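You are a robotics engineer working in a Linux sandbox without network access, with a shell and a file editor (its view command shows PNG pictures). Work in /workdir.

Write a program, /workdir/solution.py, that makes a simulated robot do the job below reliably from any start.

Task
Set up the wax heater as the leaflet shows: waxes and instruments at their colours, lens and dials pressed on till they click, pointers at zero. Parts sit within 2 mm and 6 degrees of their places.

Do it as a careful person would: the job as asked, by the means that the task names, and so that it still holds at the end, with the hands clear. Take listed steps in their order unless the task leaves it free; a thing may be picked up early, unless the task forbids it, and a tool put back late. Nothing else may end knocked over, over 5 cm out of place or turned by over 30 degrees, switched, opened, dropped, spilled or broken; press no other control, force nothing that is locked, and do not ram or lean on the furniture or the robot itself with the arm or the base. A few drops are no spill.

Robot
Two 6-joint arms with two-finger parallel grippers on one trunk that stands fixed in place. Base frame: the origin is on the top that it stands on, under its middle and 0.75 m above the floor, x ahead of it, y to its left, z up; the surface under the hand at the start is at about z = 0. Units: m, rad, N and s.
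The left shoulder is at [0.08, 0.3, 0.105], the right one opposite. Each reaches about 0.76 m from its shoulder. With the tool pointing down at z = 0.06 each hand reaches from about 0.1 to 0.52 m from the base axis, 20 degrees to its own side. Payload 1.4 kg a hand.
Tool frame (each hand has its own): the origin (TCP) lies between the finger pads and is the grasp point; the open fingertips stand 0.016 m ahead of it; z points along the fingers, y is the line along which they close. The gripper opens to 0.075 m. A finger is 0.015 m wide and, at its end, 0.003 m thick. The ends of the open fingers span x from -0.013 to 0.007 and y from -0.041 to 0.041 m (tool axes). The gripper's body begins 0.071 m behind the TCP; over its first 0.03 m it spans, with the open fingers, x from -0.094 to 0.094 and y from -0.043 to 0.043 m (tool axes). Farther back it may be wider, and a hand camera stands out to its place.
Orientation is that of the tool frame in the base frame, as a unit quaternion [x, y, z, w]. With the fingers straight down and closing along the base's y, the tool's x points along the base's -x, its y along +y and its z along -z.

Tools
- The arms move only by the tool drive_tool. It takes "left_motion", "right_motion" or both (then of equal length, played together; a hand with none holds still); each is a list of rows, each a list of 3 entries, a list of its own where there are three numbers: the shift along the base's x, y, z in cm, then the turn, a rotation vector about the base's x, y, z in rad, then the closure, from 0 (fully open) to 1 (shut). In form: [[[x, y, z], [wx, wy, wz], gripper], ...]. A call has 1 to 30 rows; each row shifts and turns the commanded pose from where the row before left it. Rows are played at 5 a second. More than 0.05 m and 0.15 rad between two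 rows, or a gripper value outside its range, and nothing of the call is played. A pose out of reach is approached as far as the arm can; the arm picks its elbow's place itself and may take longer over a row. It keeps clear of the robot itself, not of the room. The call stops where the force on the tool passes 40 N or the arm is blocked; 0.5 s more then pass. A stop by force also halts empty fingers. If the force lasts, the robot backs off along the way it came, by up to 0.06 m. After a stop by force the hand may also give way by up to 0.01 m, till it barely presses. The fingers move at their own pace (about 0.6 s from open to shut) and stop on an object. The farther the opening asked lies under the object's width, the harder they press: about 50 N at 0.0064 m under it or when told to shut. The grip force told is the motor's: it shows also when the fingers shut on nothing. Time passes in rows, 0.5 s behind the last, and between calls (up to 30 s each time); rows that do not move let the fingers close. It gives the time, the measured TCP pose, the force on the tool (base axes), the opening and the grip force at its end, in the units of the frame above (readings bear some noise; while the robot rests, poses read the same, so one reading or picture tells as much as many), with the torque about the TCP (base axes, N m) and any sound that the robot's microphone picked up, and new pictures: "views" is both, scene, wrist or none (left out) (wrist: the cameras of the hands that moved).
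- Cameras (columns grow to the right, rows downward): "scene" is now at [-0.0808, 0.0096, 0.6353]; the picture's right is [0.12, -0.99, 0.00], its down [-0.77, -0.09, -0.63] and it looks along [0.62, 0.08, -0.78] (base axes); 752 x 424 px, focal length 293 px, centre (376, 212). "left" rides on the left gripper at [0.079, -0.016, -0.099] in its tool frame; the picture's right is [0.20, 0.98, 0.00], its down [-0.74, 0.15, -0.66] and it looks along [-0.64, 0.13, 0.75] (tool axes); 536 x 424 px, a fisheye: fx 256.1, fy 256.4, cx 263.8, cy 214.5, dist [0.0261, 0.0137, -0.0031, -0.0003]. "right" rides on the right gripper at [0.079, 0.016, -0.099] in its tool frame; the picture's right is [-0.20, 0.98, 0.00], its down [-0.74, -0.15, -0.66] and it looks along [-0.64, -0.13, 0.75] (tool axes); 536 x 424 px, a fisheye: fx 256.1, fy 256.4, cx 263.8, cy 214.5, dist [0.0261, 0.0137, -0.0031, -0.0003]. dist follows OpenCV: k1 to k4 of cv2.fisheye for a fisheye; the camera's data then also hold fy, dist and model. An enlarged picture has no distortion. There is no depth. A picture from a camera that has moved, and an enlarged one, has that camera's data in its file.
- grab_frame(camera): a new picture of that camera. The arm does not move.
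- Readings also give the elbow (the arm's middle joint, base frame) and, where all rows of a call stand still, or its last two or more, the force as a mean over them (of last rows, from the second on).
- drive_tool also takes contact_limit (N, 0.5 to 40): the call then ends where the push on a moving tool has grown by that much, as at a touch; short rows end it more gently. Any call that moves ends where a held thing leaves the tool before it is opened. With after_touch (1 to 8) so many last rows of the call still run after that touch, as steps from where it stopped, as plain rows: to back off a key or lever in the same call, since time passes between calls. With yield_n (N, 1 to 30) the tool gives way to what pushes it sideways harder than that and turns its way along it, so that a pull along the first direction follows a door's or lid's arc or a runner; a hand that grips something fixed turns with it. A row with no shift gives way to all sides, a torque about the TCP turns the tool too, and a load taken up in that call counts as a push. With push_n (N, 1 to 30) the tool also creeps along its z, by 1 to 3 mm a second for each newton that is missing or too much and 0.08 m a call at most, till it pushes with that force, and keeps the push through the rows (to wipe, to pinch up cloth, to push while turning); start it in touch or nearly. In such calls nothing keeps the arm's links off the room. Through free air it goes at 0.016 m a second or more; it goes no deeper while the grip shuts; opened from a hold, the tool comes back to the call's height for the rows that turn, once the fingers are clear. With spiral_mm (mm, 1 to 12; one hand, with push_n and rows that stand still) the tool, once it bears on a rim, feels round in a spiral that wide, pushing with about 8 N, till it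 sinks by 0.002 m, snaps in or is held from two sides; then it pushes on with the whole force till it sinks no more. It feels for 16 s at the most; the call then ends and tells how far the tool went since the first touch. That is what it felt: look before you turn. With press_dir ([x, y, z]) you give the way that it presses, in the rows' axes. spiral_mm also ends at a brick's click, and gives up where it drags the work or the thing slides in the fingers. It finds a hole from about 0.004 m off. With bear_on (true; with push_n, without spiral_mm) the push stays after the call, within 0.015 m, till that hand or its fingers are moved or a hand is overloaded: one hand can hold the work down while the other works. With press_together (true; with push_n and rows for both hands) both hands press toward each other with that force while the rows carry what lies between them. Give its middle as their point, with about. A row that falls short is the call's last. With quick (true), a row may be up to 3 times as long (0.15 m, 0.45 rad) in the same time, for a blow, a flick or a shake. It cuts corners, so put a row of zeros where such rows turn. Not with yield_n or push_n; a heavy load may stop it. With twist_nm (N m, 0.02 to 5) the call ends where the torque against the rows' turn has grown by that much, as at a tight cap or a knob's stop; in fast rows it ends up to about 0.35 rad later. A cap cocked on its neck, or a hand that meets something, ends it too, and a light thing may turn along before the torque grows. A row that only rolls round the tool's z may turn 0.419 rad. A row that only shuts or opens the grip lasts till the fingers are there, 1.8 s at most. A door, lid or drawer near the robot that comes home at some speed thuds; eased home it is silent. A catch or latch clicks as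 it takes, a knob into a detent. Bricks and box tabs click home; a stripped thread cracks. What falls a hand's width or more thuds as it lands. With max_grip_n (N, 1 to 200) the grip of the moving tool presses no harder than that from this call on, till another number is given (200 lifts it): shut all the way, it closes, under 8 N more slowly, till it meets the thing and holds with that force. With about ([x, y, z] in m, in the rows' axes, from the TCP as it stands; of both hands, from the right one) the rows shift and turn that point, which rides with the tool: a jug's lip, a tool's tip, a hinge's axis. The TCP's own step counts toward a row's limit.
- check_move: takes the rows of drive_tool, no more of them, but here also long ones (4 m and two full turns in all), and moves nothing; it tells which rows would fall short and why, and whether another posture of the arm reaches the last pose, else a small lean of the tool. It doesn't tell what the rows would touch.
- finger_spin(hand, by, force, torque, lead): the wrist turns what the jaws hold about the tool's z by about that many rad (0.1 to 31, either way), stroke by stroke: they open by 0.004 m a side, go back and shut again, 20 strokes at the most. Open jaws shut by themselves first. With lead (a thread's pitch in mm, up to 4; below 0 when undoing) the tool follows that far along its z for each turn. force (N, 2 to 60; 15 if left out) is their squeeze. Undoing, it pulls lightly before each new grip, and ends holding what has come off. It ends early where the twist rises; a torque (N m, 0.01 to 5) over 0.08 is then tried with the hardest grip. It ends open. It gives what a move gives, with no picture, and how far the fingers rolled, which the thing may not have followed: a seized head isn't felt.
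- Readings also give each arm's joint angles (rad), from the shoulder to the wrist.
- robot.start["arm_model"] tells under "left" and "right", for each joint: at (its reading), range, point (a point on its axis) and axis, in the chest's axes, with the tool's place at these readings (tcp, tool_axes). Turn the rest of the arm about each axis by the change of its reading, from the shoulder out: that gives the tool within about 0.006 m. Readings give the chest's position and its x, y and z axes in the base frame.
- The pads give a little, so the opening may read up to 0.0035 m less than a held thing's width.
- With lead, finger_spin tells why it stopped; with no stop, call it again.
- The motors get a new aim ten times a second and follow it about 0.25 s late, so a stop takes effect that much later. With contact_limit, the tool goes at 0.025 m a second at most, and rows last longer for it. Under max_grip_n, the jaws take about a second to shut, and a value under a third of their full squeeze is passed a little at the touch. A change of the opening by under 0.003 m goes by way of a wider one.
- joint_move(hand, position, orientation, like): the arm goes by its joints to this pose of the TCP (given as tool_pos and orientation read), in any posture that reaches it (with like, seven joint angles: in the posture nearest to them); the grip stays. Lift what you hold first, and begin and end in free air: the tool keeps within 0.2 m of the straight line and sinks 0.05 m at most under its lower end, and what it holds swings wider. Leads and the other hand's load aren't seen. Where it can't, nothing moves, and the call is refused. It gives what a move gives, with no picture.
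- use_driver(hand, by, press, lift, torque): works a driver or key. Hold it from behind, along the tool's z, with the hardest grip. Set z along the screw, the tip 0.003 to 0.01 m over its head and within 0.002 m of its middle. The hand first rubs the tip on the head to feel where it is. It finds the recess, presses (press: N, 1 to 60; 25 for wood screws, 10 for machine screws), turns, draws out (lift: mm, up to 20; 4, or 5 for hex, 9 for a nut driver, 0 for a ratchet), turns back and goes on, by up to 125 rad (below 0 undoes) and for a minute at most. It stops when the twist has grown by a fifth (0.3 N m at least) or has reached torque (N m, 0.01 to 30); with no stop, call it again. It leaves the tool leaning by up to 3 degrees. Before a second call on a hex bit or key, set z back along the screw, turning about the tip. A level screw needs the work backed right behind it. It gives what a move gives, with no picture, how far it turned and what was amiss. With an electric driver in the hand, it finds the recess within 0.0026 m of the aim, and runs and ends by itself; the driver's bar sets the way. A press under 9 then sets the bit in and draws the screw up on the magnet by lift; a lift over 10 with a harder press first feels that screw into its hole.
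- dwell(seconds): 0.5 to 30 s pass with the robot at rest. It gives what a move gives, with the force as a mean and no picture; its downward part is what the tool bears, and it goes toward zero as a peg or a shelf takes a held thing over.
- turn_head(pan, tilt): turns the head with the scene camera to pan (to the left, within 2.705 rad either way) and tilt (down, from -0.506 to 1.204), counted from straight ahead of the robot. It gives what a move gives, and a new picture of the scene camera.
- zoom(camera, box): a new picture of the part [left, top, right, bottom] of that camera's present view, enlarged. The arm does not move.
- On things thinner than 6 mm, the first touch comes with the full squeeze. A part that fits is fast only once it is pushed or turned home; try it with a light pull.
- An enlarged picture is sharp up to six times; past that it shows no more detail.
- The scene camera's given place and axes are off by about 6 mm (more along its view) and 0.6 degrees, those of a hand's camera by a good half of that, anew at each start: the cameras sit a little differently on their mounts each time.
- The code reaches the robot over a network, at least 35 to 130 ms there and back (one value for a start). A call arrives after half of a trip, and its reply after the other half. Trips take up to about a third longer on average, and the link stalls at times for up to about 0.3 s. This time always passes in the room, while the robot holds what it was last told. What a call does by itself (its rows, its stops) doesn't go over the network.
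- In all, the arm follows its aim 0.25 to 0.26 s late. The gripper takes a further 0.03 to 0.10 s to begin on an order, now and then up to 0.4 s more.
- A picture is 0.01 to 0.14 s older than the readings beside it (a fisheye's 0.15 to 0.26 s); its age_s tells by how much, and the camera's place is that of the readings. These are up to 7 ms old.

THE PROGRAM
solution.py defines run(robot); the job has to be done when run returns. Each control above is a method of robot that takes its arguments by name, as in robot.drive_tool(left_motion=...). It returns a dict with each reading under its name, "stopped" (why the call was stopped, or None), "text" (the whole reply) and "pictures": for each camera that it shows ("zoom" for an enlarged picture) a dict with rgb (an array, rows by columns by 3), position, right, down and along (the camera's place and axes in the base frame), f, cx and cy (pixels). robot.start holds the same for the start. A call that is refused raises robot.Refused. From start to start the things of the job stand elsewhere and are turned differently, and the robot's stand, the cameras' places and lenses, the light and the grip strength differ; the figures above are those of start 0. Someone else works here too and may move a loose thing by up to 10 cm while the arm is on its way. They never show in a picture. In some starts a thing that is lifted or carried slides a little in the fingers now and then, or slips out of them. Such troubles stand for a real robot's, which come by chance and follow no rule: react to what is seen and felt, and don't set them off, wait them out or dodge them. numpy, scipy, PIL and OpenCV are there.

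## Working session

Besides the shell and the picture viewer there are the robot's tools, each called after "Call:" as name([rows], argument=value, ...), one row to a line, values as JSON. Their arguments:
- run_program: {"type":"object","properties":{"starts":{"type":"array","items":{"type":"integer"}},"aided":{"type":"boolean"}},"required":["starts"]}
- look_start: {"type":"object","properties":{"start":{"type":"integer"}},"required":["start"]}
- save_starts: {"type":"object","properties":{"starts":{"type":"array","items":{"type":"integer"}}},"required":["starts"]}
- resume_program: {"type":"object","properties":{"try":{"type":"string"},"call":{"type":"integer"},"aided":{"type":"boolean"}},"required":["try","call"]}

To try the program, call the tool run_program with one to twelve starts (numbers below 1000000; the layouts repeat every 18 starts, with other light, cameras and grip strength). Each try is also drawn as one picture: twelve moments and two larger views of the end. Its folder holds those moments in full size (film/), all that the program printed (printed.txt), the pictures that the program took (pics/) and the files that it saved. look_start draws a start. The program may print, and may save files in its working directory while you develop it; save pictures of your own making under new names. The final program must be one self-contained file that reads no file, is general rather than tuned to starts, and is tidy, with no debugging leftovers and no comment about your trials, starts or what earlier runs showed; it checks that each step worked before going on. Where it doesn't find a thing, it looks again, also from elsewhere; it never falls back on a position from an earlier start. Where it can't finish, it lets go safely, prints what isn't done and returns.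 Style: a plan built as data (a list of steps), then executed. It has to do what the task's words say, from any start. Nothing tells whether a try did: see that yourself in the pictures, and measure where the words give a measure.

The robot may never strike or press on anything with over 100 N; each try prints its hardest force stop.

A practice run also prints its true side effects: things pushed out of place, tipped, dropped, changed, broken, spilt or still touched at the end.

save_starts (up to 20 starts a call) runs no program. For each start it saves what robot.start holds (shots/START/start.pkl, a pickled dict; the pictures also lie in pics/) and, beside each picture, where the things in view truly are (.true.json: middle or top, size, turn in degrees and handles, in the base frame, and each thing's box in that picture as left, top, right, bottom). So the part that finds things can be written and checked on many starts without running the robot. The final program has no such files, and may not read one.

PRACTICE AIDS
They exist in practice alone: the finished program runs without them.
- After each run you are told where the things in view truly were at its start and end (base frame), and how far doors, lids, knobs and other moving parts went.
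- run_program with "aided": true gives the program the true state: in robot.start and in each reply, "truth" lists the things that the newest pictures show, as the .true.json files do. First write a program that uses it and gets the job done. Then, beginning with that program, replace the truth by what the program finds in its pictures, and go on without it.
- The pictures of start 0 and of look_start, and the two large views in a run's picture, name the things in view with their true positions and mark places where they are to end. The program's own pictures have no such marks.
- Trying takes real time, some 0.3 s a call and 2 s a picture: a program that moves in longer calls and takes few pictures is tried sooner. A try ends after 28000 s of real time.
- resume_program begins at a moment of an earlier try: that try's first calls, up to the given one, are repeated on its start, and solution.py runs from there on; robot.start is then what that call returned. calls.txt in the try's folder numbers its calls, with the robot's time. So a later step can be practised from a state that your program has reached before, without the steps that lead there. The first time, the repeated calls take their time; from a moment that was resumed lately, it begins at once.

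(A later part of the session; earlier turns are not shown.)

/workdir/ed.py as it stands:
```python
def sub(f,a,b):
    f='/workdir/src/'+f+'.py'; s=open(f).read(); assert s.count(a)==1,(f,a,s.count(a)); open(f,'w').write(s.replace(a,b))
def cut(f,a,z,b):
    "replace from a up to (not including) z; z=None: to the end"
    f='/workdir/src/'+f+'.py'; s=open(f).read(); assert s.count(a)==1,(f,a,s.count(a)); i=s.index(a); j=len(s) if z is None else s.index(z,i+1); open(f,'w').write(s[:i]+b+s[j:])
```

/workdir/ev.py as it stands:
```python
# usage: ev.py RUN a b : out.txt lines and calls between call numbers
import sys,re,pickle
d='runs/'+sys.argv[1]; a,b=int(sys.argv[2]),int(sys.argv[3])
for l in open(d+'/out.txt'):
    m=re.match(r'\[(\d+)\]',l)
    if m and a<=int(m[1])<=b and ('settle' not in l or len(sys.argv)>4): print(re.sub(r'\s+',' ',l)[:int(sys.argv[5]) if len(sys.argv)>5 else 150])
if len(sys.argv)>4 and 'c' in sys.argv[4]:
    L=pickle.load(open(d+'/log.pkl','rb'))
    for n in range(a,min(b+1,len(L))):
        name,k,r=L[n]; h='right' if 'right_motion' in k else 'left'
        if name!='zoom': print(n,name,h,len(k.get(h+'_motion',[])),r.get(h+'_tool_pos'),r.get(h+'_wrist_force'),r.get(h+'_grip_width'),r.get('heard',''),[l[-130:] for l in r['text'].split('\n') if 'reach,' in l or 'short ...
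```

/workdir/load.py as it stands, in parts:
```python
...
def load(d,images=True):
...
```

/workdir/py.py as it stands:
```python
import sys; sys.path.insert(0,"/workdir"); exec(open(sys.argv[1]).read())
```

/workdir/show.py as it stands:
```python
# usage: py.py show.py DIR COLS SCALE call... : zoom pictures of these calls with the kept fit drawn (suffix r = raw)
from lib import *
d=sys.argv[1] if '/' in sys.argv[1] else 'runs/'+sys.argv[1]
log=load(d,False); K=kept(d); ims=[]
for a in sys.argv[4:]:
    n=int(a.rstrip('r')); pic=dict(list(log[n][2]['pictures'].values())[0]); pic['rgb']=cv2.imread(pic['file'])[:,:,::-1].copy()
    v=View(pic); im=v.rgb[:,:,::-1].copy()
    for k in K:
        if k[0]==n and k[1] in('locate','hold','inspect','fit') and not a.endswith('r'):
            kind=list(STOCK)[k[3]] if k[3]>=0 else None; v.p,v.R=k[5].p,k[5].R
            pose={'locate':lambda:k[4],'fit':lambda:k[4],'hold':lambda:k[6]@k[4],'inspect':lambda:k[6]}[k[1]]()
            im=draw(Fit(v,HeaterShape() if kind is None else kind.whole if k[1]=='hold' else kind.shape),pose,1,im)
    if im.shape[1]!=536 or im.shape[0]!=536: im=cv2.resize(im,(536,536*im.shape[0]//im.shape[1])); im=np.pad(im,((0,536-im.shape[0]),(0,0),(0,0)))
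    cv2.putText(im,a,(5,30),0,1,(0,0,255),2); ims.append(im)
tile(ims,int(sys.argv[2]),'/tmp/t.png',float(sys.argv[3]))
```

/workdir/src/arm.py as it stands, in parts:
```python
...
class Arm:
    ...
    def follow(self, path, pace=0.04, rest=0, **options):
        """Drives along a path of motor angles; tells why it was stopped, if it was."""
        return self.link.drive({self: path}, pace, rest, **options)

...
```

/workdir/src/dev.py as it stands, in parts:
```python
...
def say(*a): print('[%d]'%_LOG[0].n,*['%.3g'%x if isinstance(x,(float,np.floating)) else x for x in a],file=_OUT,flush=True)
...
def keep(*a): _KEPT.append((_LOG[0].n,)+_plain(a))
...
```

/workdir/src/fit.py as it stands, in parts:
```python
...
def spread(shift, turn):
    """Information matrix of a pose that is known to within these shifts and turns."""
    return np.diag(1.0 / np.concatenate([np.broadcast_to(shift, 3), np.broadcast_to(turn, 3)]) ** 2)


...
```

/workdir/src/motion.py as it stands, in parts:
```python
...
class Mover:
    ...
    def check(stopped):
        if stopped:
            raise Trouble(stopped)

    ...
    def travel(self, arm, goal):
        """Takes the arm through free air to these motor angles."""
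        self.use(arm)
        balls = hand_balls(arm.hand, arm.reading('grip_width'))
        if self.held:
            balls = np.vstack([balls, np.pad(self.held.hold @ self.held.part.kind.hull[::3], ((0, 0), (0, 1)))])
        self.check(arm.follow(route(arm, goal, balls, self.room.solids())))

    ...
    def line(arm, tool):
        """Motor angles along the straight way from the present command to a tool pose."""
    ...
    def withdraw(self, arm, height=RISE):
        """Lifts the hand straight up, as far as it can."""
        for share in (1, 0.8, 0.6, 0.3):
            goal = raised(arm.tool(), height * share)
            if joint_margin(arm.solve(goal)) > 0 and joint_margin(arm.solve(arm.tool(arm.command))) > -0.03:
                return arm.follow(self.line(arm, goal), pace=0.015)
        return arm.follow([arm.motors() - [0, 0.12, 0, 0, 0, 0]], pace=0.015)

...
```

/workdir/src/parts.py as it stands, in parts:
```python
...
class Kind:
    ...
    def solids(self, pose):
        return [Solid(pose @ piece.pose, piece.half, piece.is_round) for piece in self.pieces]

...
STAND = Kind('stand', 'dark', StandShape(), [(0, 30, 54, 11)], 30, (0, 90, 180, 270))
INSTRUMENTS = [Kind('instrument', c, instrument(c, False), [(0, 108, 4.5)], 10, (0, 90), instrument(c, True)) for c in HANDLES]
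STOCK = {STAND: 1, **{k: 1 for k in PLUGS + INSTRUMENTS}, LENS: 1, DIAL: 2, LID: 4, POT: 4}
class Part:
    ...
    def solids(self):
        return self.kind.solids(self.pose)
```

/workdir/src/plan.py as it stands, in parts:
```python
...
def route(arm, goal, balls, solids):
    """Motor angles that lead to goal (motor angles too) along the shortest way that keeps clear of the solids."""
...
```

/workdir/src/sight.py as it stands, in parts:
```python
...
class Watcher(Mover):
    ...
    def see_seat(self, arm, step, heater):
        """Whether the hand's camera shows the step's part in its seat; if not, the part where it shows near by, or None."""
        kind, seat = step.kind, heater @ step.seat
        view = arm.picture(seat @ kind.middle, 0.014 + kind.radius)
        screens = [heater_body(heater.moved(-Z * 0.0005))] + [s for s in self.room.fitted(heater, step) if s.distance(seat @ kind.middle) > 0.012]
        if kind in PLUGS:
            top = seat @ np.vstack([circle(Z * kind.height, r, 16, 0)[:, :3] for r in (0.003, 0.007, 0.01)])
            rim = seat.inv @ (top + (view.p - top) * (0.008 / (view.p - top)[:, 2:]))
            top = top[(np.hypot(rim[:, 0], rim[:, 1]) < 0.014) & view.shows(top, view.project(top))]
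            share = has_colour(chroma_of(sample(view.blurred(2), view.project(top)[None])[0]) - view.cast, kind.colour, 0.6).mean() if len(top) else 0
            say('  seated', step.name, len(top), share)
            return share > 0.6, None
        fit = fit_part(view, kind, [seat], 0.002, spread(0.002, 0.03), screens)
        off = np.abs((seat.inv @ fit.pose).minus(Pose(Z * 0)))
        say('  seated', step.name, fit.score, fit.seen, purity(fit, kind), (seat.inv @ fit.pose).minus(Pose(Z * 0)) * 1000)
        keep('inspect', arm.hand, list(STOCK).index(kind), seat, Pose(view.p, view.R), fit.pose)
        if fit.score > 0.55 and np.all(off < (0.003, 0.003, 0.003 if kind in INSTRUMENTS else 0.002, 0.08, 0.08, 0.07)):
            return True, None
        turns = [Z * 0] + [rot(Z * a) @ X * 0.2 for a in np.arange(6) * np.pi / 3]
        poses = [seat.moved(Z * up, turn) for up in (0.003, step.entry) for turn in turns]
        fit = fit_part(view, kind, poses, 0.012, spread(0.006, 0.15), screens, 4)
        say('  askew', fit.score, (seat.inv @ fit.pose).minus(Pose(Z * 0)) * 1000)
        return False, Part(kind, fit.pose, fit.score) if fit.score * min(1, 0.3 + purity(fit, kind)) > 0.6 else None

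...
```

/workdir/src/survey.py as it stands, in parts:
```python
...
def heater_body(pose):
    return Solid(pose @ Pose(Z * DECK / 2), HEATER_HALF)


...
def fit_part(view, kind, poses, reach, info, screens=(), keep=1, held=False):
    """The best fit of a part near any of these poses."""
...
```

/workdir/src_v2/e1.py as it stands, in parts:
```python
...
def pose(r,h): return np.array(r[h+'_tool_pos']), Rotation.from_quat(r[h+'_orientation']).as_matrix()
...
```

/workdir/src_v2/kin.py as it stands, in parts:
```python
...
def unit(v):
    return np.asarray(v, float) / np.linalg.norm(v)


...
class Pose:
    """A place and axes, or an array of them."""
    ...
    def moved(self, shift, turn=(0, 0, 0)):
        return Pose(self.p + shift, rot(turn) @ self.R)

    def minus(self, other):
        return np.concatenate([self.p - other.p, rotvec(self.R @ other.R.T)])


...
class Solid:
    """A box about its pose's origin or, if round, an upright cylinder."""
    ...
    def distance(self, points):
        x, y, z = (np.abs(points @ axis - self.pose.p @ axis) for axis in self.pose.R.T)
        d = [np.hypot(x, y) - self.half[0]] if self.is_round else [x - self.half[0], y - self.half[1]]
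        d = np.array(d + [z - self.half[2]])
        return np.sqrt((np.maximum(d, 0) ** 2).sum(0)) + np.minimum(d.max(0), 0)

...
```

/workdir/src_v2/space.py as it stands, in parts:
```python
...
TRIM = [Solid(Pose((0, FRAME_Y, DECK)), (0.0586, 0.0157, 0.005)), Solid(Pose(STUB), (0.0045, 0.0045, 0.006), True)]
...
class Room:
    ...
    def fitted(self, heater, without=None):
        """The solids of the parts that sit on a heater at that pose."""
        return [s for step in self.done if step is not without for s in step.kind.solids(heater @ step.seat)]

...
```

View /tmp/t.png

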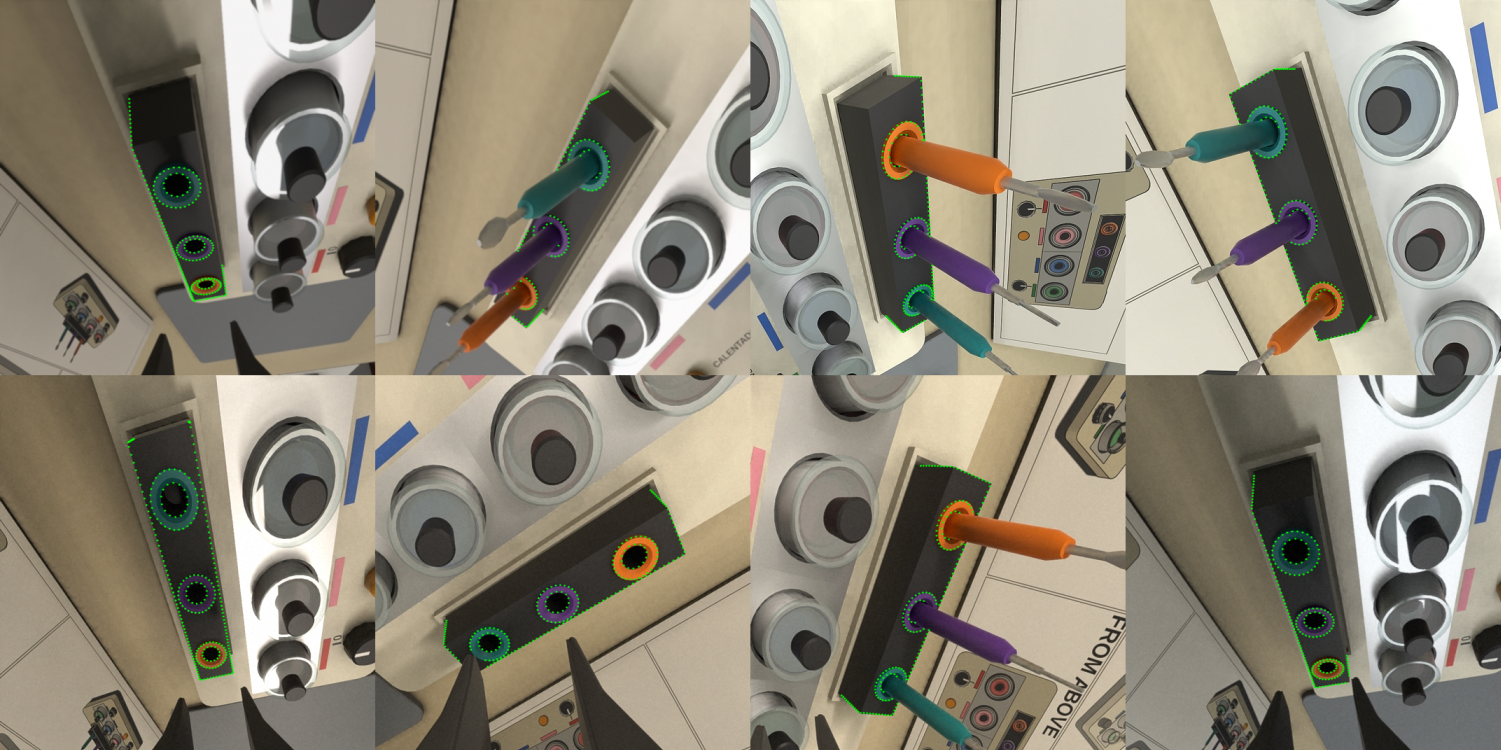

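```bash
cd /workdir; cp -r src src_v3; cat > /tmp/e.py <<'E'
from ed import *
sub('sight',"""        screens = [heater_body(heater.moved(-Z * 0.0005))] + [s for s in self.room.fitted(heater, step) if s.distance(seat @ kind.middle) > 0.012]
""","""        screens = [heater_body(heater.moved(-Z * 0.0005))] + [Solid(heater @ TRIM[0].pose, TRIM[0].half)] * (kind is STAND)
        screens += [s for s in self.room.fitted(heater, step) if kind is STAND or s.distance(seat @ kind.middle) > 0.012]
""")
cut('sight',"        fit = fit_part(view, kind, [seat], 0.002, spread(0.002, 0.03), screens)","        turns = [Z * 0] +","""        ray, info = unit(seat @ kind.middle - view.p), spread(0.002, 0.03)
        info[:3, :3] += np.outer(ray, ray) / 0.0007 ** 2
        fit = fit_part(view, kind, [seat], 0.002, info, screens)
        aside, turn = np.linalg.norm(np.cross(fit.pose @ kind.middle - seat @ kind.middle, ray)), seat.R.T @ fit.pose.minus(seat)[3:]
        say('  seated', step.name, fit.score, fit.seen, aside * 1000, turn * 100)
        keep('inspect', arm.hand, list(STOCK).index(kind), seat, Pose(view.p, view.R), fit.pose)
        play = 1.5 if kind in INSTRUMENTS else 1
        is_level = np.linalg.norm(turn[:2] / (0.11, 0.033 if kind is STAND else 0.11)) < play
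        if fit.score > 0.55 / play and aside < 0.0035 * play and is_level and abs(turn[2]) < 0.07:
            return True, None
""")
sub('motion',"self.check(arm.follow(route(arm, goal, balls, self.room.solids())))","self.check(arm.follow(route(arm, goal, balls, self.room.solids()), rest=2))")
sub('motion',"return arm.follow(self.line(arm, goal), pace=0.015)","return arm.follow(self.line(arm, goal), pace=0.015, rest=1)")
E
python3 /tmp/e.py 2>&1 || PYTHONPATH=. python3 /tmp/e.py; python3 ev.py 014_start6 300 700 | grep -v "down\|heater\|hold" | tail -22 | cut -c1-200; python3 ev.py 014_start0 340 400 | grep -E "locate|move|TROUB|STEP" | cut -c1-120
```

```text
[359] move right 3.67 last [ 224.2 -610.9 8. ] [0, 0] 
[362] locate lens 0.903 [-6.4 -7.9 -3.2] 1 True 
[362] TROUBLE no way to reach it 
[362] STEP lens on the lamp 528 
[362] TROUBLE no way to reach it 
[362] STEP lens on the lamp 528 
[362] TROUBLE no way to reach it 
[362] STEP lens on the lamp 528 
[362] TROUBLE no way to reach it 
[362] STEP lens on the lamp 528 
[362] TROUBLE no way to reach it 
[362] STEP lens on the lamp 528 
[362] TROUBLE no way to reach it 
[362] STEP lens on the lamp 528 
[362] TROUBLE no way to reach it 
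[362] STEP lens on the lamp 528 
[362] TROUBLE no way to reach it 
[362] STEP lens on the lamp 528 
[362] TROUBLE no way to reach it 
[362] STEP lens on the lamp 528 
[362] TROUBLE no way to reach it 
[363] cpu 60.4 MB 304 
[342] STEP lens on the lamp 531 
[342] move right 5.39 last [ 335.3 -253. 8. ] [9, 10] 
[346] locate lens 0.898 [-4.7 -4.3 -3.1] 1 True 
[348] locate lens 0.895 [ 0.6 -1.9 0.1] 0.932 False 
[348] move right 7.64 last [ 330.9 -261.4 5.6] [1, 19] 
[350] locate lens 0.91 [0. 1.6 4.1] 1 True 
[350] move right 4.78 last [ 332. -257.6 9. ] [10, 10] 
[352] locate lens 0.903 [ 0.5 -1.4 -3.5] 0.935 False 
[352] move right 7.11 last [ 331.3 -261.2 6. ] [1, 19] 
[354] locate lens 0.917 [-0.1 1.9 2.9] 1 True 
[354] move right 5.2 last [ 332.2 -257.1 8.2] [9, 10] 
[356] locate lens 0.901 [ 0.1 -1.8 -3. ] 0.934 False 
[356] move right 7.51 last [ 331.2 -261.1 5.7] [1, 19] 
[356] TROUBLE the lens does not stay in place 
[356] STEP lens on the lamp 566 
[356] move right 7.51 last [ 331.2 -261.1 5.7] [1, 19] 
[358] locate lens 0.903 [-0.1 1.5 2.9] 1 True 
[358] move right 5.42 last [ 332.2 -257.4 7.9] [9, 10] 
[360] locate lens 0.899 [ 0.1 -1.1 -2.6] 0.937 False 
[360] move right 7.35 last [ 331.2 -260.7 5.8] [1, 19] 
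[362] locate lens 0.898 [0.1 0.7 3.2] 1 True 
[362] move right 5.14 last [ 332.3 -257.9 8.3] [9, 10] 
[364] locate lens 0.913 [ 0.2 -1.5 -2.7] 0.936 False 
[364] move right 6.81 last [ 331.3 -261.6 6.1] [0, 19] 
[366] locate lens 0.904 [-1.1 1.1 1.9] 1 True 
[366] move right 5.93 last [ 331.4 -258.3 7.4] [9, 10] 
[368] locate lens 0.896 [ 1.4 -0.8 -2.1] 0.936 False 
[368] move right 7.21 last [ 331.6 -261.2 5.8] [0, 19] 
[368] TROUBLE the lens does not stay in place 
[368] STEP lens on the lamp 600 
[368] move right 7.21 last [ 331.6 -261.2 5.8] [0, 19] 
[370] locate lens 0.897 [-0.7 0.8 2.4] 1 True 
[370] move right 5.66 last [ 332. -258.3 7.7] [9, 10] 
[372] locate lens 0.893 [ 0.7 1. -0.2] 1 True 
[394] STEP left dial at zero 644 
[394] move left 4.2 last [ 305.9 -119.2 7.8] [9, 10] 
[398] locate dial 0.74 [ 2.9 -2.4 5.3] 1 True 
[400] locate dial 0.708 [1.4 0.5 0.3] 1 True 
```

```bash
cd /workdir; python3 show.py 014_start0 4 0.6 346 348 350r 352r; cp /tmp/t.png /tmp/t1.png;  python3 show.py 014_start6 4 0.6 362 362r; python3 -c "
import cv2,numpy as np
a,b=cv2.imread('/tmp/t1.png'),cv2.imread('/tmp/t.png'); b=np.pad(b,((0,0),(0,a.shape[1]-b.shape[1]),(0,0))); cv2.imwrite('/tmp/t.png',np.vstack([a,b]))"; cat > /tmp/a.py <<'E'
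import re,glob,numpy as np
np.set_printoptions(precision=1,suppress=True,linewidth=200)
R={}
for d in sorted(glob.glob('runs/014*')):
    kind=None;first=False
    for l in open(d+'/out.txt'):
        if ' locate ' in l: kind=l.split()[2]; loc=np.array(re.findall(r'-?\d+\.\d*',l[l.index(' ['):])[:3],float)
        if 'gripped' in l: first=True
        if ' hold ' in l and first:
            first=False; R.setdefault(kind,[]).append(np.array(re.findall(r'-?\d+\.\d*',l[l.index(' ['):l.rindex(']')])[:6],float))
for k,v in R.items(): v=np.array(v); print(k,len(v),'mean',v.mean(0),'sd',v.std(0),'max',np.abs(v).max(0))
E
python3 /tmp/a.py
```

```text
pot 23 mean [-0.1  0.1  0.4 -2.6  2.1  0.5] sd [0.8 0.2 0.8 4.9 7.5 3. ] max [ 2.1  0.5  2.4 12.2 18.9  9.2]
plug 22 mean [-1.1 -0.1  1.1 -1.8 23.9 -3.4] sd [ 0.9  0.3  1.2 11.2 46.7  7.2] max [  3.1   0.7   3.1  24.6 221.4  25.7]
lid 22 mean [ 0.2  0.  -0.1 -3.5 -0.8  1.2] sd [ 1.6  0.3  0.9 11.   8.9  3.9] max [ 5.7  0.7  2.7 30.2 23.1 10.7]
lens 5 mean [ 0.4 -0.1 -1.1  7.6  1.   0.4] sd [0.8 0.2 1.7 6.3 2.3 0.7] max [ 1.4  0.3  2.7 17.5  3.8  1.7]
dial 8 mean [ 0.2  0.  -1.  -9.4 18.6 -3.2] sd [ 1.1  0.2  0.3  9.5 11.6  8.2] max [ 2.2  0.3  1.8 28.7 39.8 16.9]
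stand 4 mean [ 0.4 -0.3 -1.8 12.1  9.6 -6.4] sd [ 0.2  0.7  0.9 22.2 16.2  4.6] max [ 0.7  1.4  3.1 50.1 29.5 12.2]
instrument 12 mean [ 0.4 -0.3 -0.5 -0.6 -8.2 -1.7] sd [ 1.8  0.2  1.3  4.5 44.1  5.1] max [  4.8   0.8   2.9  10.6 148.   14.9]
```

View /tmp/t.png

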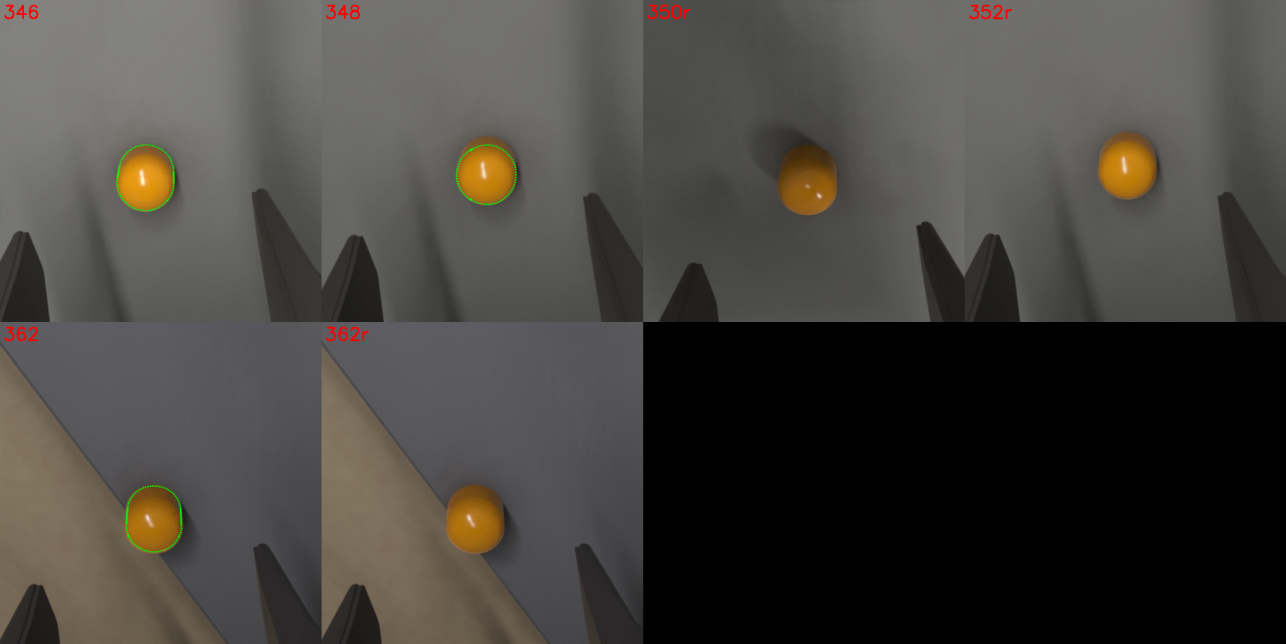

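```bash
cd /workdir; sed -n '1,86p;175,288p' src/survey.py; grep -n "class Lofted" -A22 src/turned.py src/shapes.py | cut -d- -f3- | cut -c1-170
```

```text
# ---------------------------------------------------------------- finding things
SURE = 0.6


def chroma_of(rgb):
    log = np.log(rgb + 4.0)
    return log[..., ::2] - log[..., 1:2]


def has_colour(chroma, colour, most=0.4):
    """Where no other known colour is clearly nearer than this one."""
    def apart(c, values):
        return np.hypot(values[..., 0] - c[0], values[..., 1] - c[1]) / (0.6 + np.hypot(*c))

    own = apart(CHROMA[colour], chroma)
    like = own < most
    like[like] = own[like] <= np.min([apart(c, chroma[like]) for c in (*CHROMA.values(), TABLE_CHROMA * 1.4, (0, 0))], 0) + 0.04
    return like


def heater_body(pose):
    return Solid(pose @ Pose(Z * DECK / 2), HEATER_HALF)


class Chart:
    """A view redrawn as a map of a level square, for finding patches of colour."""
    CELL = 0.002

    def __init__(self, view, level, centre=(0.36, 0.0), half=(0.38, 0.9)):
        self.view, self.level = view, level
        x, y = (np.arange(c - h, c + h, self.CELL) for c, h in zip(centre, half))
        self.points = np.dstack([*np.meshgrid(x, y, indexing='ij'), np.full((len(x), len(y)), level + 0.012)])
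        self.px = view.project(self.points)
        self.free = view.shows(self.points, self.px)
        self.rgb = sample(view.blurred(1 if view.f[0] < 3000 * np.linalg.norm(view.p - [*centre, 0]) else 4), self.px)
        self.chroma = chroma_of(self.rgb) - view.cast
        usual = cv2.medianBlur(self.rgb.astype(np.uint8), 51)
        self.change = np.log(self.rgb + 8) - np.log(usual + 8.0)

    def cover(self, solids, grow=2):
        """Takes what these solids hide out of the search."""
        mask = self.view.blank()
        for solid in solids:
            self.view.paint(mask, solid.corners(), grow)
        self.free &= sample(mask, self.px) == 0

    def keep_off(self, solids):
        for solid in solids:
            self.free &= solid.distance(self.points) > 0.025

    def patch(self, colour):
        """How much each cell looks like that colour."""
        if colour == 'steel':
            like = np.tanh(np.linalg.norm(self.change, axis=2) / 0.2) ** 2
        elif colour == 'dark':
            like = (self.change.mean(2) < -0.4) & (np.linalg.norm(self.chroma, axis=2) < 0.4)
        else:
            like = has_colour(self.chroma, colour)
        return (like * self.free).astype(np.float32)

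    def spots(self, colour, size, least, most):
        """The middles of the strongest patches of that colour and size."""
        heap = cv2.GaussianBlur(self.patch(colour), (0, 0), 0.4 * size / self.CELL)
        heap -= 0.5 * cv2.GaussianBlur(heap, (0, 0), 0.8 * size / self.CELL)
        found = []
        while len(found) < most and heap.max() > 0.7 * least:
            i, j = np.unravel_index(heap.argmax(), heap.shape)
            found.append(self.points[i, j])
            cv2.circle(heap, (int(j), int(i)), int(1.1 * size / self.CELL), 0, -1)
        return found

    def block(self, mask, half, border):
        """The pose of the rectangle that mask fills best while leaving a border around it empty."""
        best, size = (-1, None), mask.shape[::-1]
        inner, outer = ((2 * np.round(np.add(half, b)[::-1] / self.CELL) + 1).astype(int) for b in (0, border))
        for angle in range(-12, 13, 2):
            M = cv2.getRotationMatrix2D((size[0] / 2, size[1] / 2), -angle, 1)
            turned = cv2.warpAffine(mask.astype(np.float32), M, size)
            full, all_round = (cv2.boxFilter(turned, -1, tuple(k), normalize=False, borderType=cv2.BORDER_CONSTANT) for k in (inner, outer))
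            _, score, _, at = cv2.minMaxLoc(1.6 * full - 0.6 * all_round)
            j, i = cv2.invertAffineTransform(M) @ [*at, 1]
            best = max(best, (score, Pose(self.points[0, 0] * [1, 1, 0] + np.array([i, j, 0]) * self.CELL, rot(Z * np.radians(angle)))), key=lambda b: b[0])
        return best[1]

def find_loose(view, room, wanted, known, doubt, centre, half, on_deck):
    """The wanted parts that a view shows on the table and, if asked, on the heater's deck; known: solids that are accounted for."""
    body, fitted = heater_body(room.heater), room.fitted(room.heater)
    chart = Chart(view, 0.004, centre, half)
    chart.cover([body] + fitted + BASES + BASE_PLATES + room.leaflet[:1] + known)
    chart.keep_off(room.sides)
    found = find_parts(chart, wanted, room, [body] + fitted, doubt)
    if on_deck and np.all(np.abs(room.heater.p[:2] - centre) < np.add(half, 0.05)):
        chart = Chart(view, DECK, room.heater.p[:2], (0.14, 0.14))
        chart.cover(fitted + known + [s for part in found if part.score > SURE for s in part.solids()])
        chart.free &= body.distance(chart.points) < 0.016
        found += find_parts(chart, wanted, room, fitted, doubt)
    return [part for part in distinct(found, wanted, view.p) if part.score > 0.55]


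def refind_heater(view, room, reach):
    """The heater, within reach of where it was."""
    turns = (0, -0.15, 0.15, -0.3, 0.3, -0.45, 0.45)[:7 if reach > 0.05 else 1]
    fit = Fit(view, room.heater_shape()).near([room.heater.moved(Z * 0, Z * a) for a in turns], reach, spread(0.015, 0.08), 3)
    wider = copy.copy(fit).run(fit.pose if reach > 0.03 else room.heater, spread(0.02, 0.08), 0.04 * view.f[0])
    return max(fit, wider, key=lambda f: f.score)


def find_heater(view):
    """The heater, from pairs of its coloured wells or bars."""
    chart = Chart(view, DECK - 0.012)
    spots = [(x, p) for x, colour in zip(WELL_X, WAXES) for size in (0.03, 0.008) for p in chart.spots(colour, size, 0.2, 4)]
    poses = []
    for xa, a in spots:
        for xb, b in spots:
            if xb - xa > 0.1 and abs(np.linalg.norm(b - a) - (xb - xa)) < 0.008:
                R = rot(Z * np.arctan2(b[1] - a[1], b[0] - a[0]))
                poses += [Pose(a - R @ [xa, y, DECK], R) for y in (WELL_Y, -0.0285)]
    return Fit(view, HeaterShape()).near(poses, 0.008, spread(0.015, 0.04), 3) if poses else None


PLATE = Marks([segment((*a, 0.002), (*b, 0.002), 0.002, MARKED) for a, b in (
    ((-0.035, 0.025), (-0.035, -0.023)), ((-0.029, -0.03), (0.029, -0.03)), ((0.035, -0.023), (0.035, 0.025)))], [DARK_TONE])


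def true_eye(view, heater):
    """The scene camera's place, set right by the arms' base plates and by the heater standing flat."""
    given = Pose(view.p, view.R)
    sightings = [(given, spread(0.007, 0.011)), heater.sighting(flat(heater.pose), spread((1, 1, 0.001), (0.008, 0.008, 1)))]
    for hand, s in SIDE.items():
        end = Pose(foot(hand) - s * Y * 0.07, rot(Z * np.pi * (s < 0)))
        plate = Fit(view, PLATE).near([end], 0.025, spread(0.01, 0.01))
        if plate.score > 0.6:
            sightings.append(plate.sighting(end, spread(0.0005, 0.1)))
    step = np.linalg.solve(sum(info for _, info in sightings), sum(info @ eye.minus(given) for eye, info in sightings))
    return given.moved(step[:3], step[3:])


def find_furniture(chart, table):
    """The two square mats, and the leaflet as a leaning board with its prop."""
    light = chart.rgb.mean(2) / np.median(chart.rgb.mean(2)[table])
    neutral = (np.linalg.norm(chart.chroma - (-0.015, 0.03), axis=2) < 0.11) & chart.free
    on_table = spread((0.02, 0.02, 1e-4), (1e-3, 1e-3, 0.05))
    square = Marks([rectangle(-0.13, 0.13, -0.13, 0.13, MAT, 0.006, 0)], [step_tone((118, 120, 124), (185, 172, 146))])
    grey, mats = neutral & (light > 0.4) & (light < 0.92), []
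    for _ in range(2):
        pose = Fit(chart.view, square).near([chart.block(grey, (0.13, 0.13), 0.02)], 0.012, on_table).pose
        mats.append(Solid(pose, (0.13, 0.13, MAT)))
        neutral &= mats[-1].distance(chart.points) > 0.015
        grey &= neutral
    edge = Marks([segment((0, 0.21, 0.001), (0, -0.21, 0.001), 0.005, 0), segment((0, -0.21, 0), (0.035, -0.21, 0.1), 0.004, 0),
                  segment((0.035, 0.21, 0.1), (0, 0.21, 0), 0.004, 0)], [[-2, 0, 6, 0, 1]])
    pose = chart.block(neutral & (chart.points[..., 0] > 0.42), (0.06, 0.215), 0.03)
    poses = [pose @ Pose((x, 0, 0), rot(Z * a)) for x in (-0.06, -0.1) for a in np.radians((-3, -1.5, 0, 1.5, 3))]
    pose = Fit(chart.view, edge).near(poses, 0.03, on_table, 2).pose
    board = pose @ Pose(Z * 0, rot(Y * 0.33)) @ Pose((0.006, 0, 0.15))
    return mats, [Solid(board, (0.008, 0.213, 0.155)), Solid(pose @ Pose((0.16, 0, 0)), (0.06, 0.21, 0.28))]


def table_cast(view):
    """The scene camera's colour cast, from the table top between the arms."""
    near = Chart(view, -0.012, (0.17, 0), (0.07, 0.25))
    return np.median(near.chroma[near.free], 0) + view.cast - TABLE_CHROMA


def find_sides(chart, table):
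    """Blocks that stand for the next table on the left and for the wall on the right."""
    table = cv2.morphologyEx(table.astype(np.uint8), cv2.MORPH_OPEN, np.ones((7, 7))) > 0
    rows = [i for i in range(0, len(table), 4) if table[i].any()]
    sides = []
    for s, height in ((1, 0.05), (-1, 1.0)):
        ends = chart.view.on_level(np.array([chart.px[i][table[i]][::-s][0] for i in rows]), 0.0)
        sides.append(Solid(Pose(Y * s * (np.percentile(s * ends[:, 1], 80) + 0.5)), (2, 0.5, height)))
    return sides


def chart_room(view, room, arms):
    """Finds what the scene camera's view shows of the heater and the furniture; tells whether the heater is there."""
    view.cast = table_cast(view)
    if room.eye is None:
        heater = find_heater(view)
        if heater is None or heater.score < 0.45:
            return False
        room.eye = true_eye(view, heater)
        room.heater = flat(room.eye @ Pose(view.p, view.R).inv @ heater.pose)
    view.p, view.R = room.eye.p, room.eye.R
    if room.sides:
        heater = max((refind_heater(view, room, reach) for reach in (0.008, 0.12)), key=lambda f: f.score)
        if heater.score < 0.4:
            return False
        if np.linalg.norm(heater.pose.minus(room.heater) * [1, 1, 0, 0, 0, 0.1]) > 0.004:
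            room.heater = flat(heater.pose)
    chart = Chart(view, 0.004)
    chart.cover([heater_body(room.heater)] + room.fitted(room.heater) + BASES + BASE_PLATES + arms)
    table = (np.linalg.norm(chart.chroma - TABLE_CHROMA, axis=2) < 0.08) & chart.free
    room.sides = room.sides or find_sides(chart, table)
    chart.keep_off(room.sides)
    room.mats, room.leaflet = find_furniture(chart, table)
    return True
src/shapes.py:13:class Lofted:
    """A dark solid through rectangles at rising heights: rows of z, x0, x1, y0 and y1, in mm."""
    tones = [DARK_TONE]

    def __init__(self, sections, step):
        self.rings = np.array([[(x0, y0, z), (x1, y0, z), (x1, y1, z), (x0, y1, z)] for z, x0, x1, y0, y1 in sections]) / 1000
        last = len(sections) - 1
        faces = [[(0, i) for i in (3, 2, 1, 0)], [(last, i) for i in range(4)]]
        faces += [[(k, i), (k, (i + 1) % 4), (k + 1, (i + 1) % 4), (k + 1, i)] for k in range(last) for i in range(4)]
        corners = np.array([[self.rings[c] for c in face] for face in faces])
        self.middle, self.normal = corners.mean(1), np.cross(corners[:, 2] - corners[:, 0], corners[:, 3] - corners[:, 1])
        owner = {(face[i - 1], face[i]): n for n, face in enumerate(faces) for i in range(4)}
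        self.sides = [(n, owner[b, a], segment(self.rings[a], self.rings[b], step, MARKED)) for (a, b), n in owner.items()]

    def edges(self, eye):
        seen = ((eye - self.middle) * self.normal).sum(1) > 0
        return np.vstack([np.zeros((0, 7))] + [rows for near, far, rows in self.sides if seen[near] and not seen[far]])


class Fingers:
    """Both fingers at an opening, in the tool's axes."""
    tones = [DARK_TONE]
    SECTIONS = ((-54, -65, 7.7, 3.5, 24.5), (-13, -31, 7.4, 0.8, 7.7), (14.8, -6, 6.5, 0, 3), (16, -4.5, 5.5, 0.1, 2))
```

```bash
cd /workdir; grep -E "survey|sweep" runs/014_start5/out.txt | cut -c1-520; python3 ev.py 014_start5 440 700 | grep -v "down\|heater\|hold" | head -12 | cut -c1-160; python3 - <<'E'
import json,glob
for n in range(18):
    t=json.load(open(glob.glob(f'/workdir/shots/{n}/pics/*scene.true.json')[0]))
    t=t if isinstance(t,list) else t.get('things',t)
    for x in t:
        if 'stand' in x['name'] or 'rack' in x['name']: print(n,{k:x[k] for k in x if k not in('box','name','size')})
E
cat t_plan.py; grep -n "^def flat" -A3 src/*.py; grep -n "class Solid" -A28 src/*.py | cut -d- -f3-
```

```text
[14] survey [ 350.  -142.4    0. ] stan:0.99(478,-574,-0.0) lens:0.98(166,-322,1.0) inst:0.98(455,-410,1.0) inst:0.97(455,-480,1.0) inst:0.96(455,-340,1.0) plug:0.91(522,222,0.0) dial:0.90(350,-379,1.0) plug:0.90(311,245,1.0) plug:0.83(218,-116,1.0) dial:0.83(314,-550,0.9) pot:0.82(317,12,1.0) pot:0.80(103,115,1.0) plug:0.75(518,175,-0.0) pot:0.72(407,189,1.0) lid:0.69(381,281,0.9) lid:0.69(297,350,1.0) lid:0.66(186,166,1.0) pot:0.66(472,-186,1.0) lid:0.60(160,-111,1.0)
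[441] seated left dial at zero 0.818 1 0.967 [ 0.2 -0.3 -0.3 -22.1 -3.7 -0.8] 
[441] STEP right dial at zero 644 
[441] move right 3.33 last [ 314.2 -546.6 4.8] [2, 20] 
[444] locate dial 0.737 [ 9.2 5.1 -0.7] 0.924 False 
[444] move right 4.91 last [ 323.2 -541.5 4.1] [9, 19] 
[446] locate dial 0.677 [ 0. -1.4 -0.5] 0.931 False 
[449] gripped 24.9 45 
[464] seated right dial at zero 0.816 1 1 [-0.9 -0.5 -0.3 4. 5.2 6. ] 
[464] STEP stand in its frame 682 
[464] move right 17.7 relay [ 480. -558.7 10.7] [40, 49] 
[467] locate stand 0.914 [10.6 2.8 -1.8] 0.009 True 
[467] TROUBLE no way to reach it 
0 {'centre': [0.495, -0.398, 0.015], 'yaw': -129.0, 'tilt': 0, 'foot_top_z': [0.0, 0.03]}
1 {'centre': [0.155, -0.164, 0.015], 'yaw': -125.0, 'tilt': 0, 'foot_top_z': [0.0, 0.03]}
2 {'centre': [0.186, -0.489, 0.015], 'yaw': -83.0, 'tilt': 0, 'foot_top_z': [0.0, 0.03]}
3 {'centre': [0.38, -0.437, 0.015], 'yaw': 3.0, 'tilt': 0, 'foot_top_z': [0.0, 0.03]}
4 {'centre': [0.525, -0.273, 0.015], 'yaw': -95.0, 'tilt': 0, 'foot_top_z': [0.0, 0.03]}
5 {'centre': [0.478, -0.574, 0.011], 'yaw': 172.0, 'tilt': 90, 'foot_top_z': [0.0, 0.022]}
6 {'centre': [0.523, -0.571, 0.015], 'yaw': 106.0, 'tilt': 0, 'foot_top_z': [0.0, 0.03]}
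7 {'centre': [0.599, -0.62, 0.015], 'yaw': -102.0, 'tilt': 0, 'foot_top_z': [0.0, 0.03]}
8 {'centre': [0.392, -0.407, 0.023], 'yaw': 84.0, 'tilt': 0, 'foot_top_z': [0.008, 0.038]}
9 {'centre': [0.424, -0.582, 0.021], 'yaw': -155.0, 'tilt': 12, 'foot_top_z': [0.0, 0.043]}
10 {'centre': [0.33, -0.284, 0.022], 'yaw': -133.0, 'tilt': 9, 'foot_top_z': [0.0, 0.045]}
11 {'centre': [0.182, -0.08, 0.015], 'yaw': 48.0, 'tilt': 0, 'foot_top_z': [0.0, 0.03]}
12 {'centre': [0.347, -0.345, 0.023], 'yaw': -103.0, 'tilt': 0, 'foot_top_z': [0.008, 0.038]}
13 {'centre': [0.22, -0.107, 0.015], 'yaw': -30.0, 'tilt': 0, 'foot_top_z': [0.0, 0.03]}
14 {'centre': [0.446, -0.649, 0.022], 'yaw': -39.0, 'tilt': 11, 'foot_top_z': [0.0, 0.045]}
15 {'centre': [0.216, -0.3, 0.021], 'yaw': -36.0, 'tilt': 7, 'foot_top_z': [0.0, 0.042]}
16 {'centre': [0.324, -0.223, 0.023], 'yaw': -154.0, 'tilt': 0, 'foot_top_z': [0.008, 0.038]}
17 {'centre': [0.378, -0.147, 0.023], 'yaw': -90.0, 'tilt': 0, 'foot_top_z': [0.008, 0.038]}
from lib import *
import time,pickle
class FakeArm:
    def __init__(s,h): s.hand=h; s.zero=np.zeros(6)
    solve=Arm.solve
def room_of(n):
    f=f'/tmp/room{n}.pkl'; ks=list(STOCK)
    v,log=pano(n); r=[r for a,k,r in log if a=='turn_head'][0]
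    room=Room(); chart=chart_room(v,room,[b for h in SIDE for b in bones(h,np.delete(r[h+'_joint angles'],2))])
    if not os.path.exists(f): pickle.dump([(ks.index(p.kind),p.pose.p,p.pose.R,p.score) for p in find_parts(chart,STOCK,room,[heater_body(room.heater)],0.001)],open(f,'wb'))
    room.loose=[Part(ks[k],Pose(p,R),s) for k,p,R,s in pickle.load(open(f,'rb')) if s>0.55]
    return room
SEATS=[(POT,(x,WELL_Y,.024),0) for x in WELL_X]+[(k,(x,WELL_Y,.026),.02) for k,x in zip(PLUGS,WELL_X)]+[(LID,(x,WELL_Y,.057),0) for x in WELL_X]+[(LENS,STUB,0)]+[(DIAL,p,0) for p in SHAFTS]+[(STAND,(0,FRAME_Y,DECK),0)]+[(k,(x,FRAME_Y,.05),0) for k,x in zip(INSTRUMENTS,RING_X)]
lean=lambda T:int(np.degrees(np.arccos(-T.up[2])))
if __name__=='__main__':
  arms=[FakeArm(h) for h in SIDE]
  for n in sys.argv[1:]:
    room=room_of(int(n)); out=[]; t0=time.time()
    for kind,p,slack in SEATS:
        seat=room.heater@Pose(p); c=[q for q in room.loose if q.kind is kind]
        if not c: continue
        part=c[0]; o=kind.name[:4]
        for hop in range(5):
            m=plan_move(arms,room,part,seat,slack,False)
            if m is None or m.cost>8: m=plan_move(arms,room,part,seat,slack,True)
            if m is None: o+=' NONE'+str(part.pose.p.round(2)); break
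            o+=' %s%.0f(%d,%d)'%(m.arm.hand[0],m.cost,lean(part.pose@m.hold.inv),lean(m.goal@m.hold.inv))
            if m.is_last: break
            part.pose=kind.resting(m.goal@kind.middle,kind.settled(m.goal.R),room.level(m.goal.p))
        part.pose=seat; room.loose.remove(part); room.placed.append(part); out.append(o)
    print(n,'%.0fs'%(time.time()-t0),'; '.join(out),flush=True)
src/kin.py:155:def flat(pose, level=0.0):
src/kin.py-156-    return Pose([*pose.p[:2], level], rot(Z * heading_of(pose.R)))
src/kin.py:68:class Solid:
    """A box about its pose's origin or, if round, an upright cylinder."""

    def __init__(self, pose, half, is_round=False):
        self.pose, self.half, self.is_round = pose, np.array(half, float), is_round

    def distance(self, points):
        x, y, z = (np.abs(points @ axis - self.pose.p @ axis) for axis in self.pose.R.T)
        d = [np.hypot(x, y) - self.half[0]] if self.is_round else [x - self.half[0], y - self.half[1]]
        d = np.array(d + [z - self.half[2]])
        return np.sqrt((np.maximum(d, 0) ** 2).sum(0)) + np.minimum(d.max(0), 0)

    def hides(self, points, eye, grow=0.0):
        """Whether the solid lies between each point and the eye."""
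        p, d, half = (points - self.pose.p) @ self.pose.R, (eye - points) @ self.pose.R + 1e-12, self.half + grow
        a, b = (-half - p) / d, (half - p) / d
        if self.is_round:
            dd, pd, pp = ((u[..., :2] * v[..., :2]).sum(-1, keepdims=True) for u, v in ((d, d), (p, d), (p, p)))
            root = np.sqrt(np.maximum(pd * pd - dd * (pp - half[0] ** 2), 0))
            a[..., :2], b[..., :2] = (-pd - root) / dd, (root - pd) / dd
        return np.maximum(np.minimum(a, b).max(-1), 0) < np.minimum(np.maximum(a, b).min(-1), 1)

    def corners(self):
        if self.is_round:
            a = np.arange(16) * np.pi / 8
            ring = [(x, y, z) for x, y in zip(np.cos(a), np.sin(a)) for z in (-1, 1)]
        else:
            ring = [(x, y, z) for x in (-1, 1) for y in (-1, 1) for z in (-1, 1)]
        return self.pose @ (ring * self.half)
```

```bash
cd /workdir; python3 ev.py 014_start4 118 140 c 170 | cut -c1-260 | head -30; python3 - <<'E'
import pickle
L=pickle.load(open('/workdir/runs/014_start4/log.pkl','rb'))
for n,(a,k,r) in enumerate(L):
    if a=='check_move': print(n,r['text'][:330])
    if n>128: break
E
grep -n "^def joint_margin" -A8 src/kin.py; grep -n "^LOW\|^HIGH\|^UPPER\|^def tool_axes" -A2 src/kin.py
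```

```text
[118] locate pot 0.938 [ 2. -0.4 3.6] 1 True 
[124] move left 3.11 last [116.4 436.7 1.2] [9, 10] 
[126] locate pot 0.843 [ 0.2 -0.8 -0.3] 1 True 
[131] move left 3.11 last [116.6 435.8 0.4] [9, 10] 
[132] TROUBLE out of reach 
[132] STEP pot in the green well 202 
[136] move left 3.11 last [116.6 435.8 0.4] [9, 10] 
[137] TROUBLE out of reach 
[137] STEP pot in the green well 203 
119 check_move left 6 None None None  ['d; no clear posture reaches the last pose from here; it does with the tool turned by [-0.262, -0.07, 0.0] rad about the base axes)']
120 check_move left 6 None None None  ['d; no clear posture reaches the last pose from here; it does with the tool turned by [-0.262, -0.07, 0.0] rad about the base axes)']
121 check_move left 6 None None None  [", 6 (row 2: the arm would meet the robot's body; short by 0.003 m and 0.314 rad; another posture of the arm reaches the last pose)"]
122 check_move left 6 None None None  ['d; no clear posture reaches the last pose from here; it does with the tool turned by [-0.262, 0.0, 0.052] rad about the base axes)']
123 check_move left 6 None None None  [", 6 (row 2: the arm would meet the robot's body; short by 0.005 m and 0.506 rad; another posture of the arm reaches the last pose)"]
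124 check_move left 6 None None None  []
125 drive_tool left 8 [0.1188, 0.4313, 0.0968] [1.2, 0.4, -0.2] 0.0659  []
127 check_move left 6 None None None  ['no clear posture reaches the last pose from here; it does with the tool turned by [-0.244, -0.07, -0.035] rad about the base axes)']
128 check_move left 6 None None None  ['d; no clear posture reaches the last pose from here; it does with the tool turned by [-0.262, -0.07, 0.0] rad about the base axes)']
129 check_move left 6 None None None  [", 6 (row 3: the arm would meet the robot's body; short by 0.007 m and 0.541 rad; another posture of the arm reaches the last pose)"]
130 check_move left 6 None None None  ['d; no clear posture reaches the last pose from here; it does with the tool turned by [-0.262, 0.0, 0.052] rad about the base axes)']
131 check_move left 6 None None None  ["w 3 (row 3: the arm would meet the robot's body; short by 0.011 m and 0.681 rad; another posture of the arm reaches the last pose)"]
132 drive_tool left 23 [0.1053, 0.3989, 0.0908] [0.3, 0.4, 0.4] 0.0659  ["t of reach, approached as far as the arm can: row 13 (row 13: the arm would meet the robot's body; short by 0.001 m and 0.122 rad)"]
133 check_move left 6 None None None  ['; no clear posture reaches the last pose from here; it does with the tool turned by [-0.262, -0.052, 0.0] rad about the base axes)']
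134 check_move left 6 None None None  [", 6 (row 1: the arm would meet the robot's body; short by 0.004 m and 0.244 rad; another posture of the arm reaches the last pose)"]
135 check_move left 6 None None None  ['d; no clear posture reaches the last pose from here; it does with the tool turned by [-0.262, 0.0, 0.052] rad about the base axes)']
136 check_move left 6 None None None  [", 3 (row 1: the arm would meet the robot's body; short by 0.005 m and 0.367 rad; another posture of the arm reaches the last pose)"]
137 drive_tool left 11 [0.1053, 0.3989, 0.0907] [-0.2, 0.3, 1.5] 0.0659  ["out of reach, approached as far as the arm can: row 1 (row 1: the arm would meet the robot's body; short by 0.001 m and 0.122 rad)"]
138 check_move left 6 None None None  ['; no clear posture reaches the last pose from here; it does with the tool turned by [-0.262, -0.052, 0.0] rad about the base axes)']
139 check_move left 6 None None None  [", 6 (row 1: the arm would meet the robot's body; short by 0.004 m and 0.244 rad; another posture of the arm reaches the last pose)"]
140 check_move left 6 None None None  [" row 6 (row 6: the arm would meet the robot's body; short by 0.02 m and 0.0 rad; no clear posture reaches the last pose from here)"]
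41 every row is in reach
45 every row is in reach
115 every row is in reach
119 left hand would fall short: row 6 (row 6: the arm would meet the robot's body; short by 0.012 m and 0.0 rad; no clear posture reaches the last pose from here; it does with the tool turned by [-0.262, -0.07, 0.0] rad about the base axes)
120 left hand would fall short: row 6 (row 6: the arm would meet the robot's body; short by 0.012 m and 0.0 rad; no clear posture reaches the last pose from here; it does with the tool turned by [-0.262, -0.07, 0.0] rad about the base axes)
121 left hand would fall short: row 2, 3, 4, 5, 6 (row 2: the arm would meet the robot's body; short by 0.003 m and 0.314 rad; another posture of the arm reaches the last pose)
122 left hand would fall short: row 6 (row 6: the arm would meet the robot's body; short by 0.019 m and 0.0 rad; no clear posture reaches the last pose from here; it does with the tool turned by [-0.262, 0.0, 0.052] rad about the base axes)
123 left hand would fall short: row 2, 3, 4, 5, 6 (row 2: the arm would meet the robot's body; short by 0.005 m and 0.506 rad; another posture of the arm reaches the last pose)
124 every row is in reach
127 left hand would fall short: row 6 (row 6: the arm would meet the robot's body; short by 0.012 m and 0.0 rad; no clear posture reaches the last pose from here; it does with the tool turned by [-0.244, -0.07, -0.035] rad about the base axes)
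128 left hand would fall short: row 6 (row 6: the arm would meet the robot's body; short by 0.008 m and 0.0 rad; no clear posture reaches the last pose from here; it does with the tool turned by [-0.262, -0.07, 0.0] rad about the base axes)
129 left hand would fall short: row 3, 4, 5, 6 (row 3: the arm would meet the robot's body; short by 0.007 m and 0.541 rad; another posture of the arm reaches the last pose)
147:def joint_margin(q):
148-    return np.nan_to_num(np.minimum(q - LOW, HIGH - q).min(-1), nan=-1.0)
149-
150-
151-def heading_of(R):
152-    return np.arctan2(R[1, 0], R[0, 0])
153-
154-
155-def flat(pose, level=0.0):
13:LOW = np.array([-2.583, -1.536, 0.55, -1.536, 0.035, -2.059])
14:HIGH = np.array([3.019, 2.059, 3.054, 1.536, 3.107, 2.059])
15-SHOULDER_R, SHOULDER_Z, UPPER, FORE, WRIST = 0.02, 0.105, 0.264, (0.245, 0.06), 0.074
16-TOOL = np.array([0.044, 0.0, 0.1663])
--
103:def tool_axes(yaw, tilt):
104-    """Fingers down, leaning by tilt toward the heading yaw; they close level, across that heading."""
105-    return rot(Z * yaw) @ rot(-Y * tilt) @ DOWN
```

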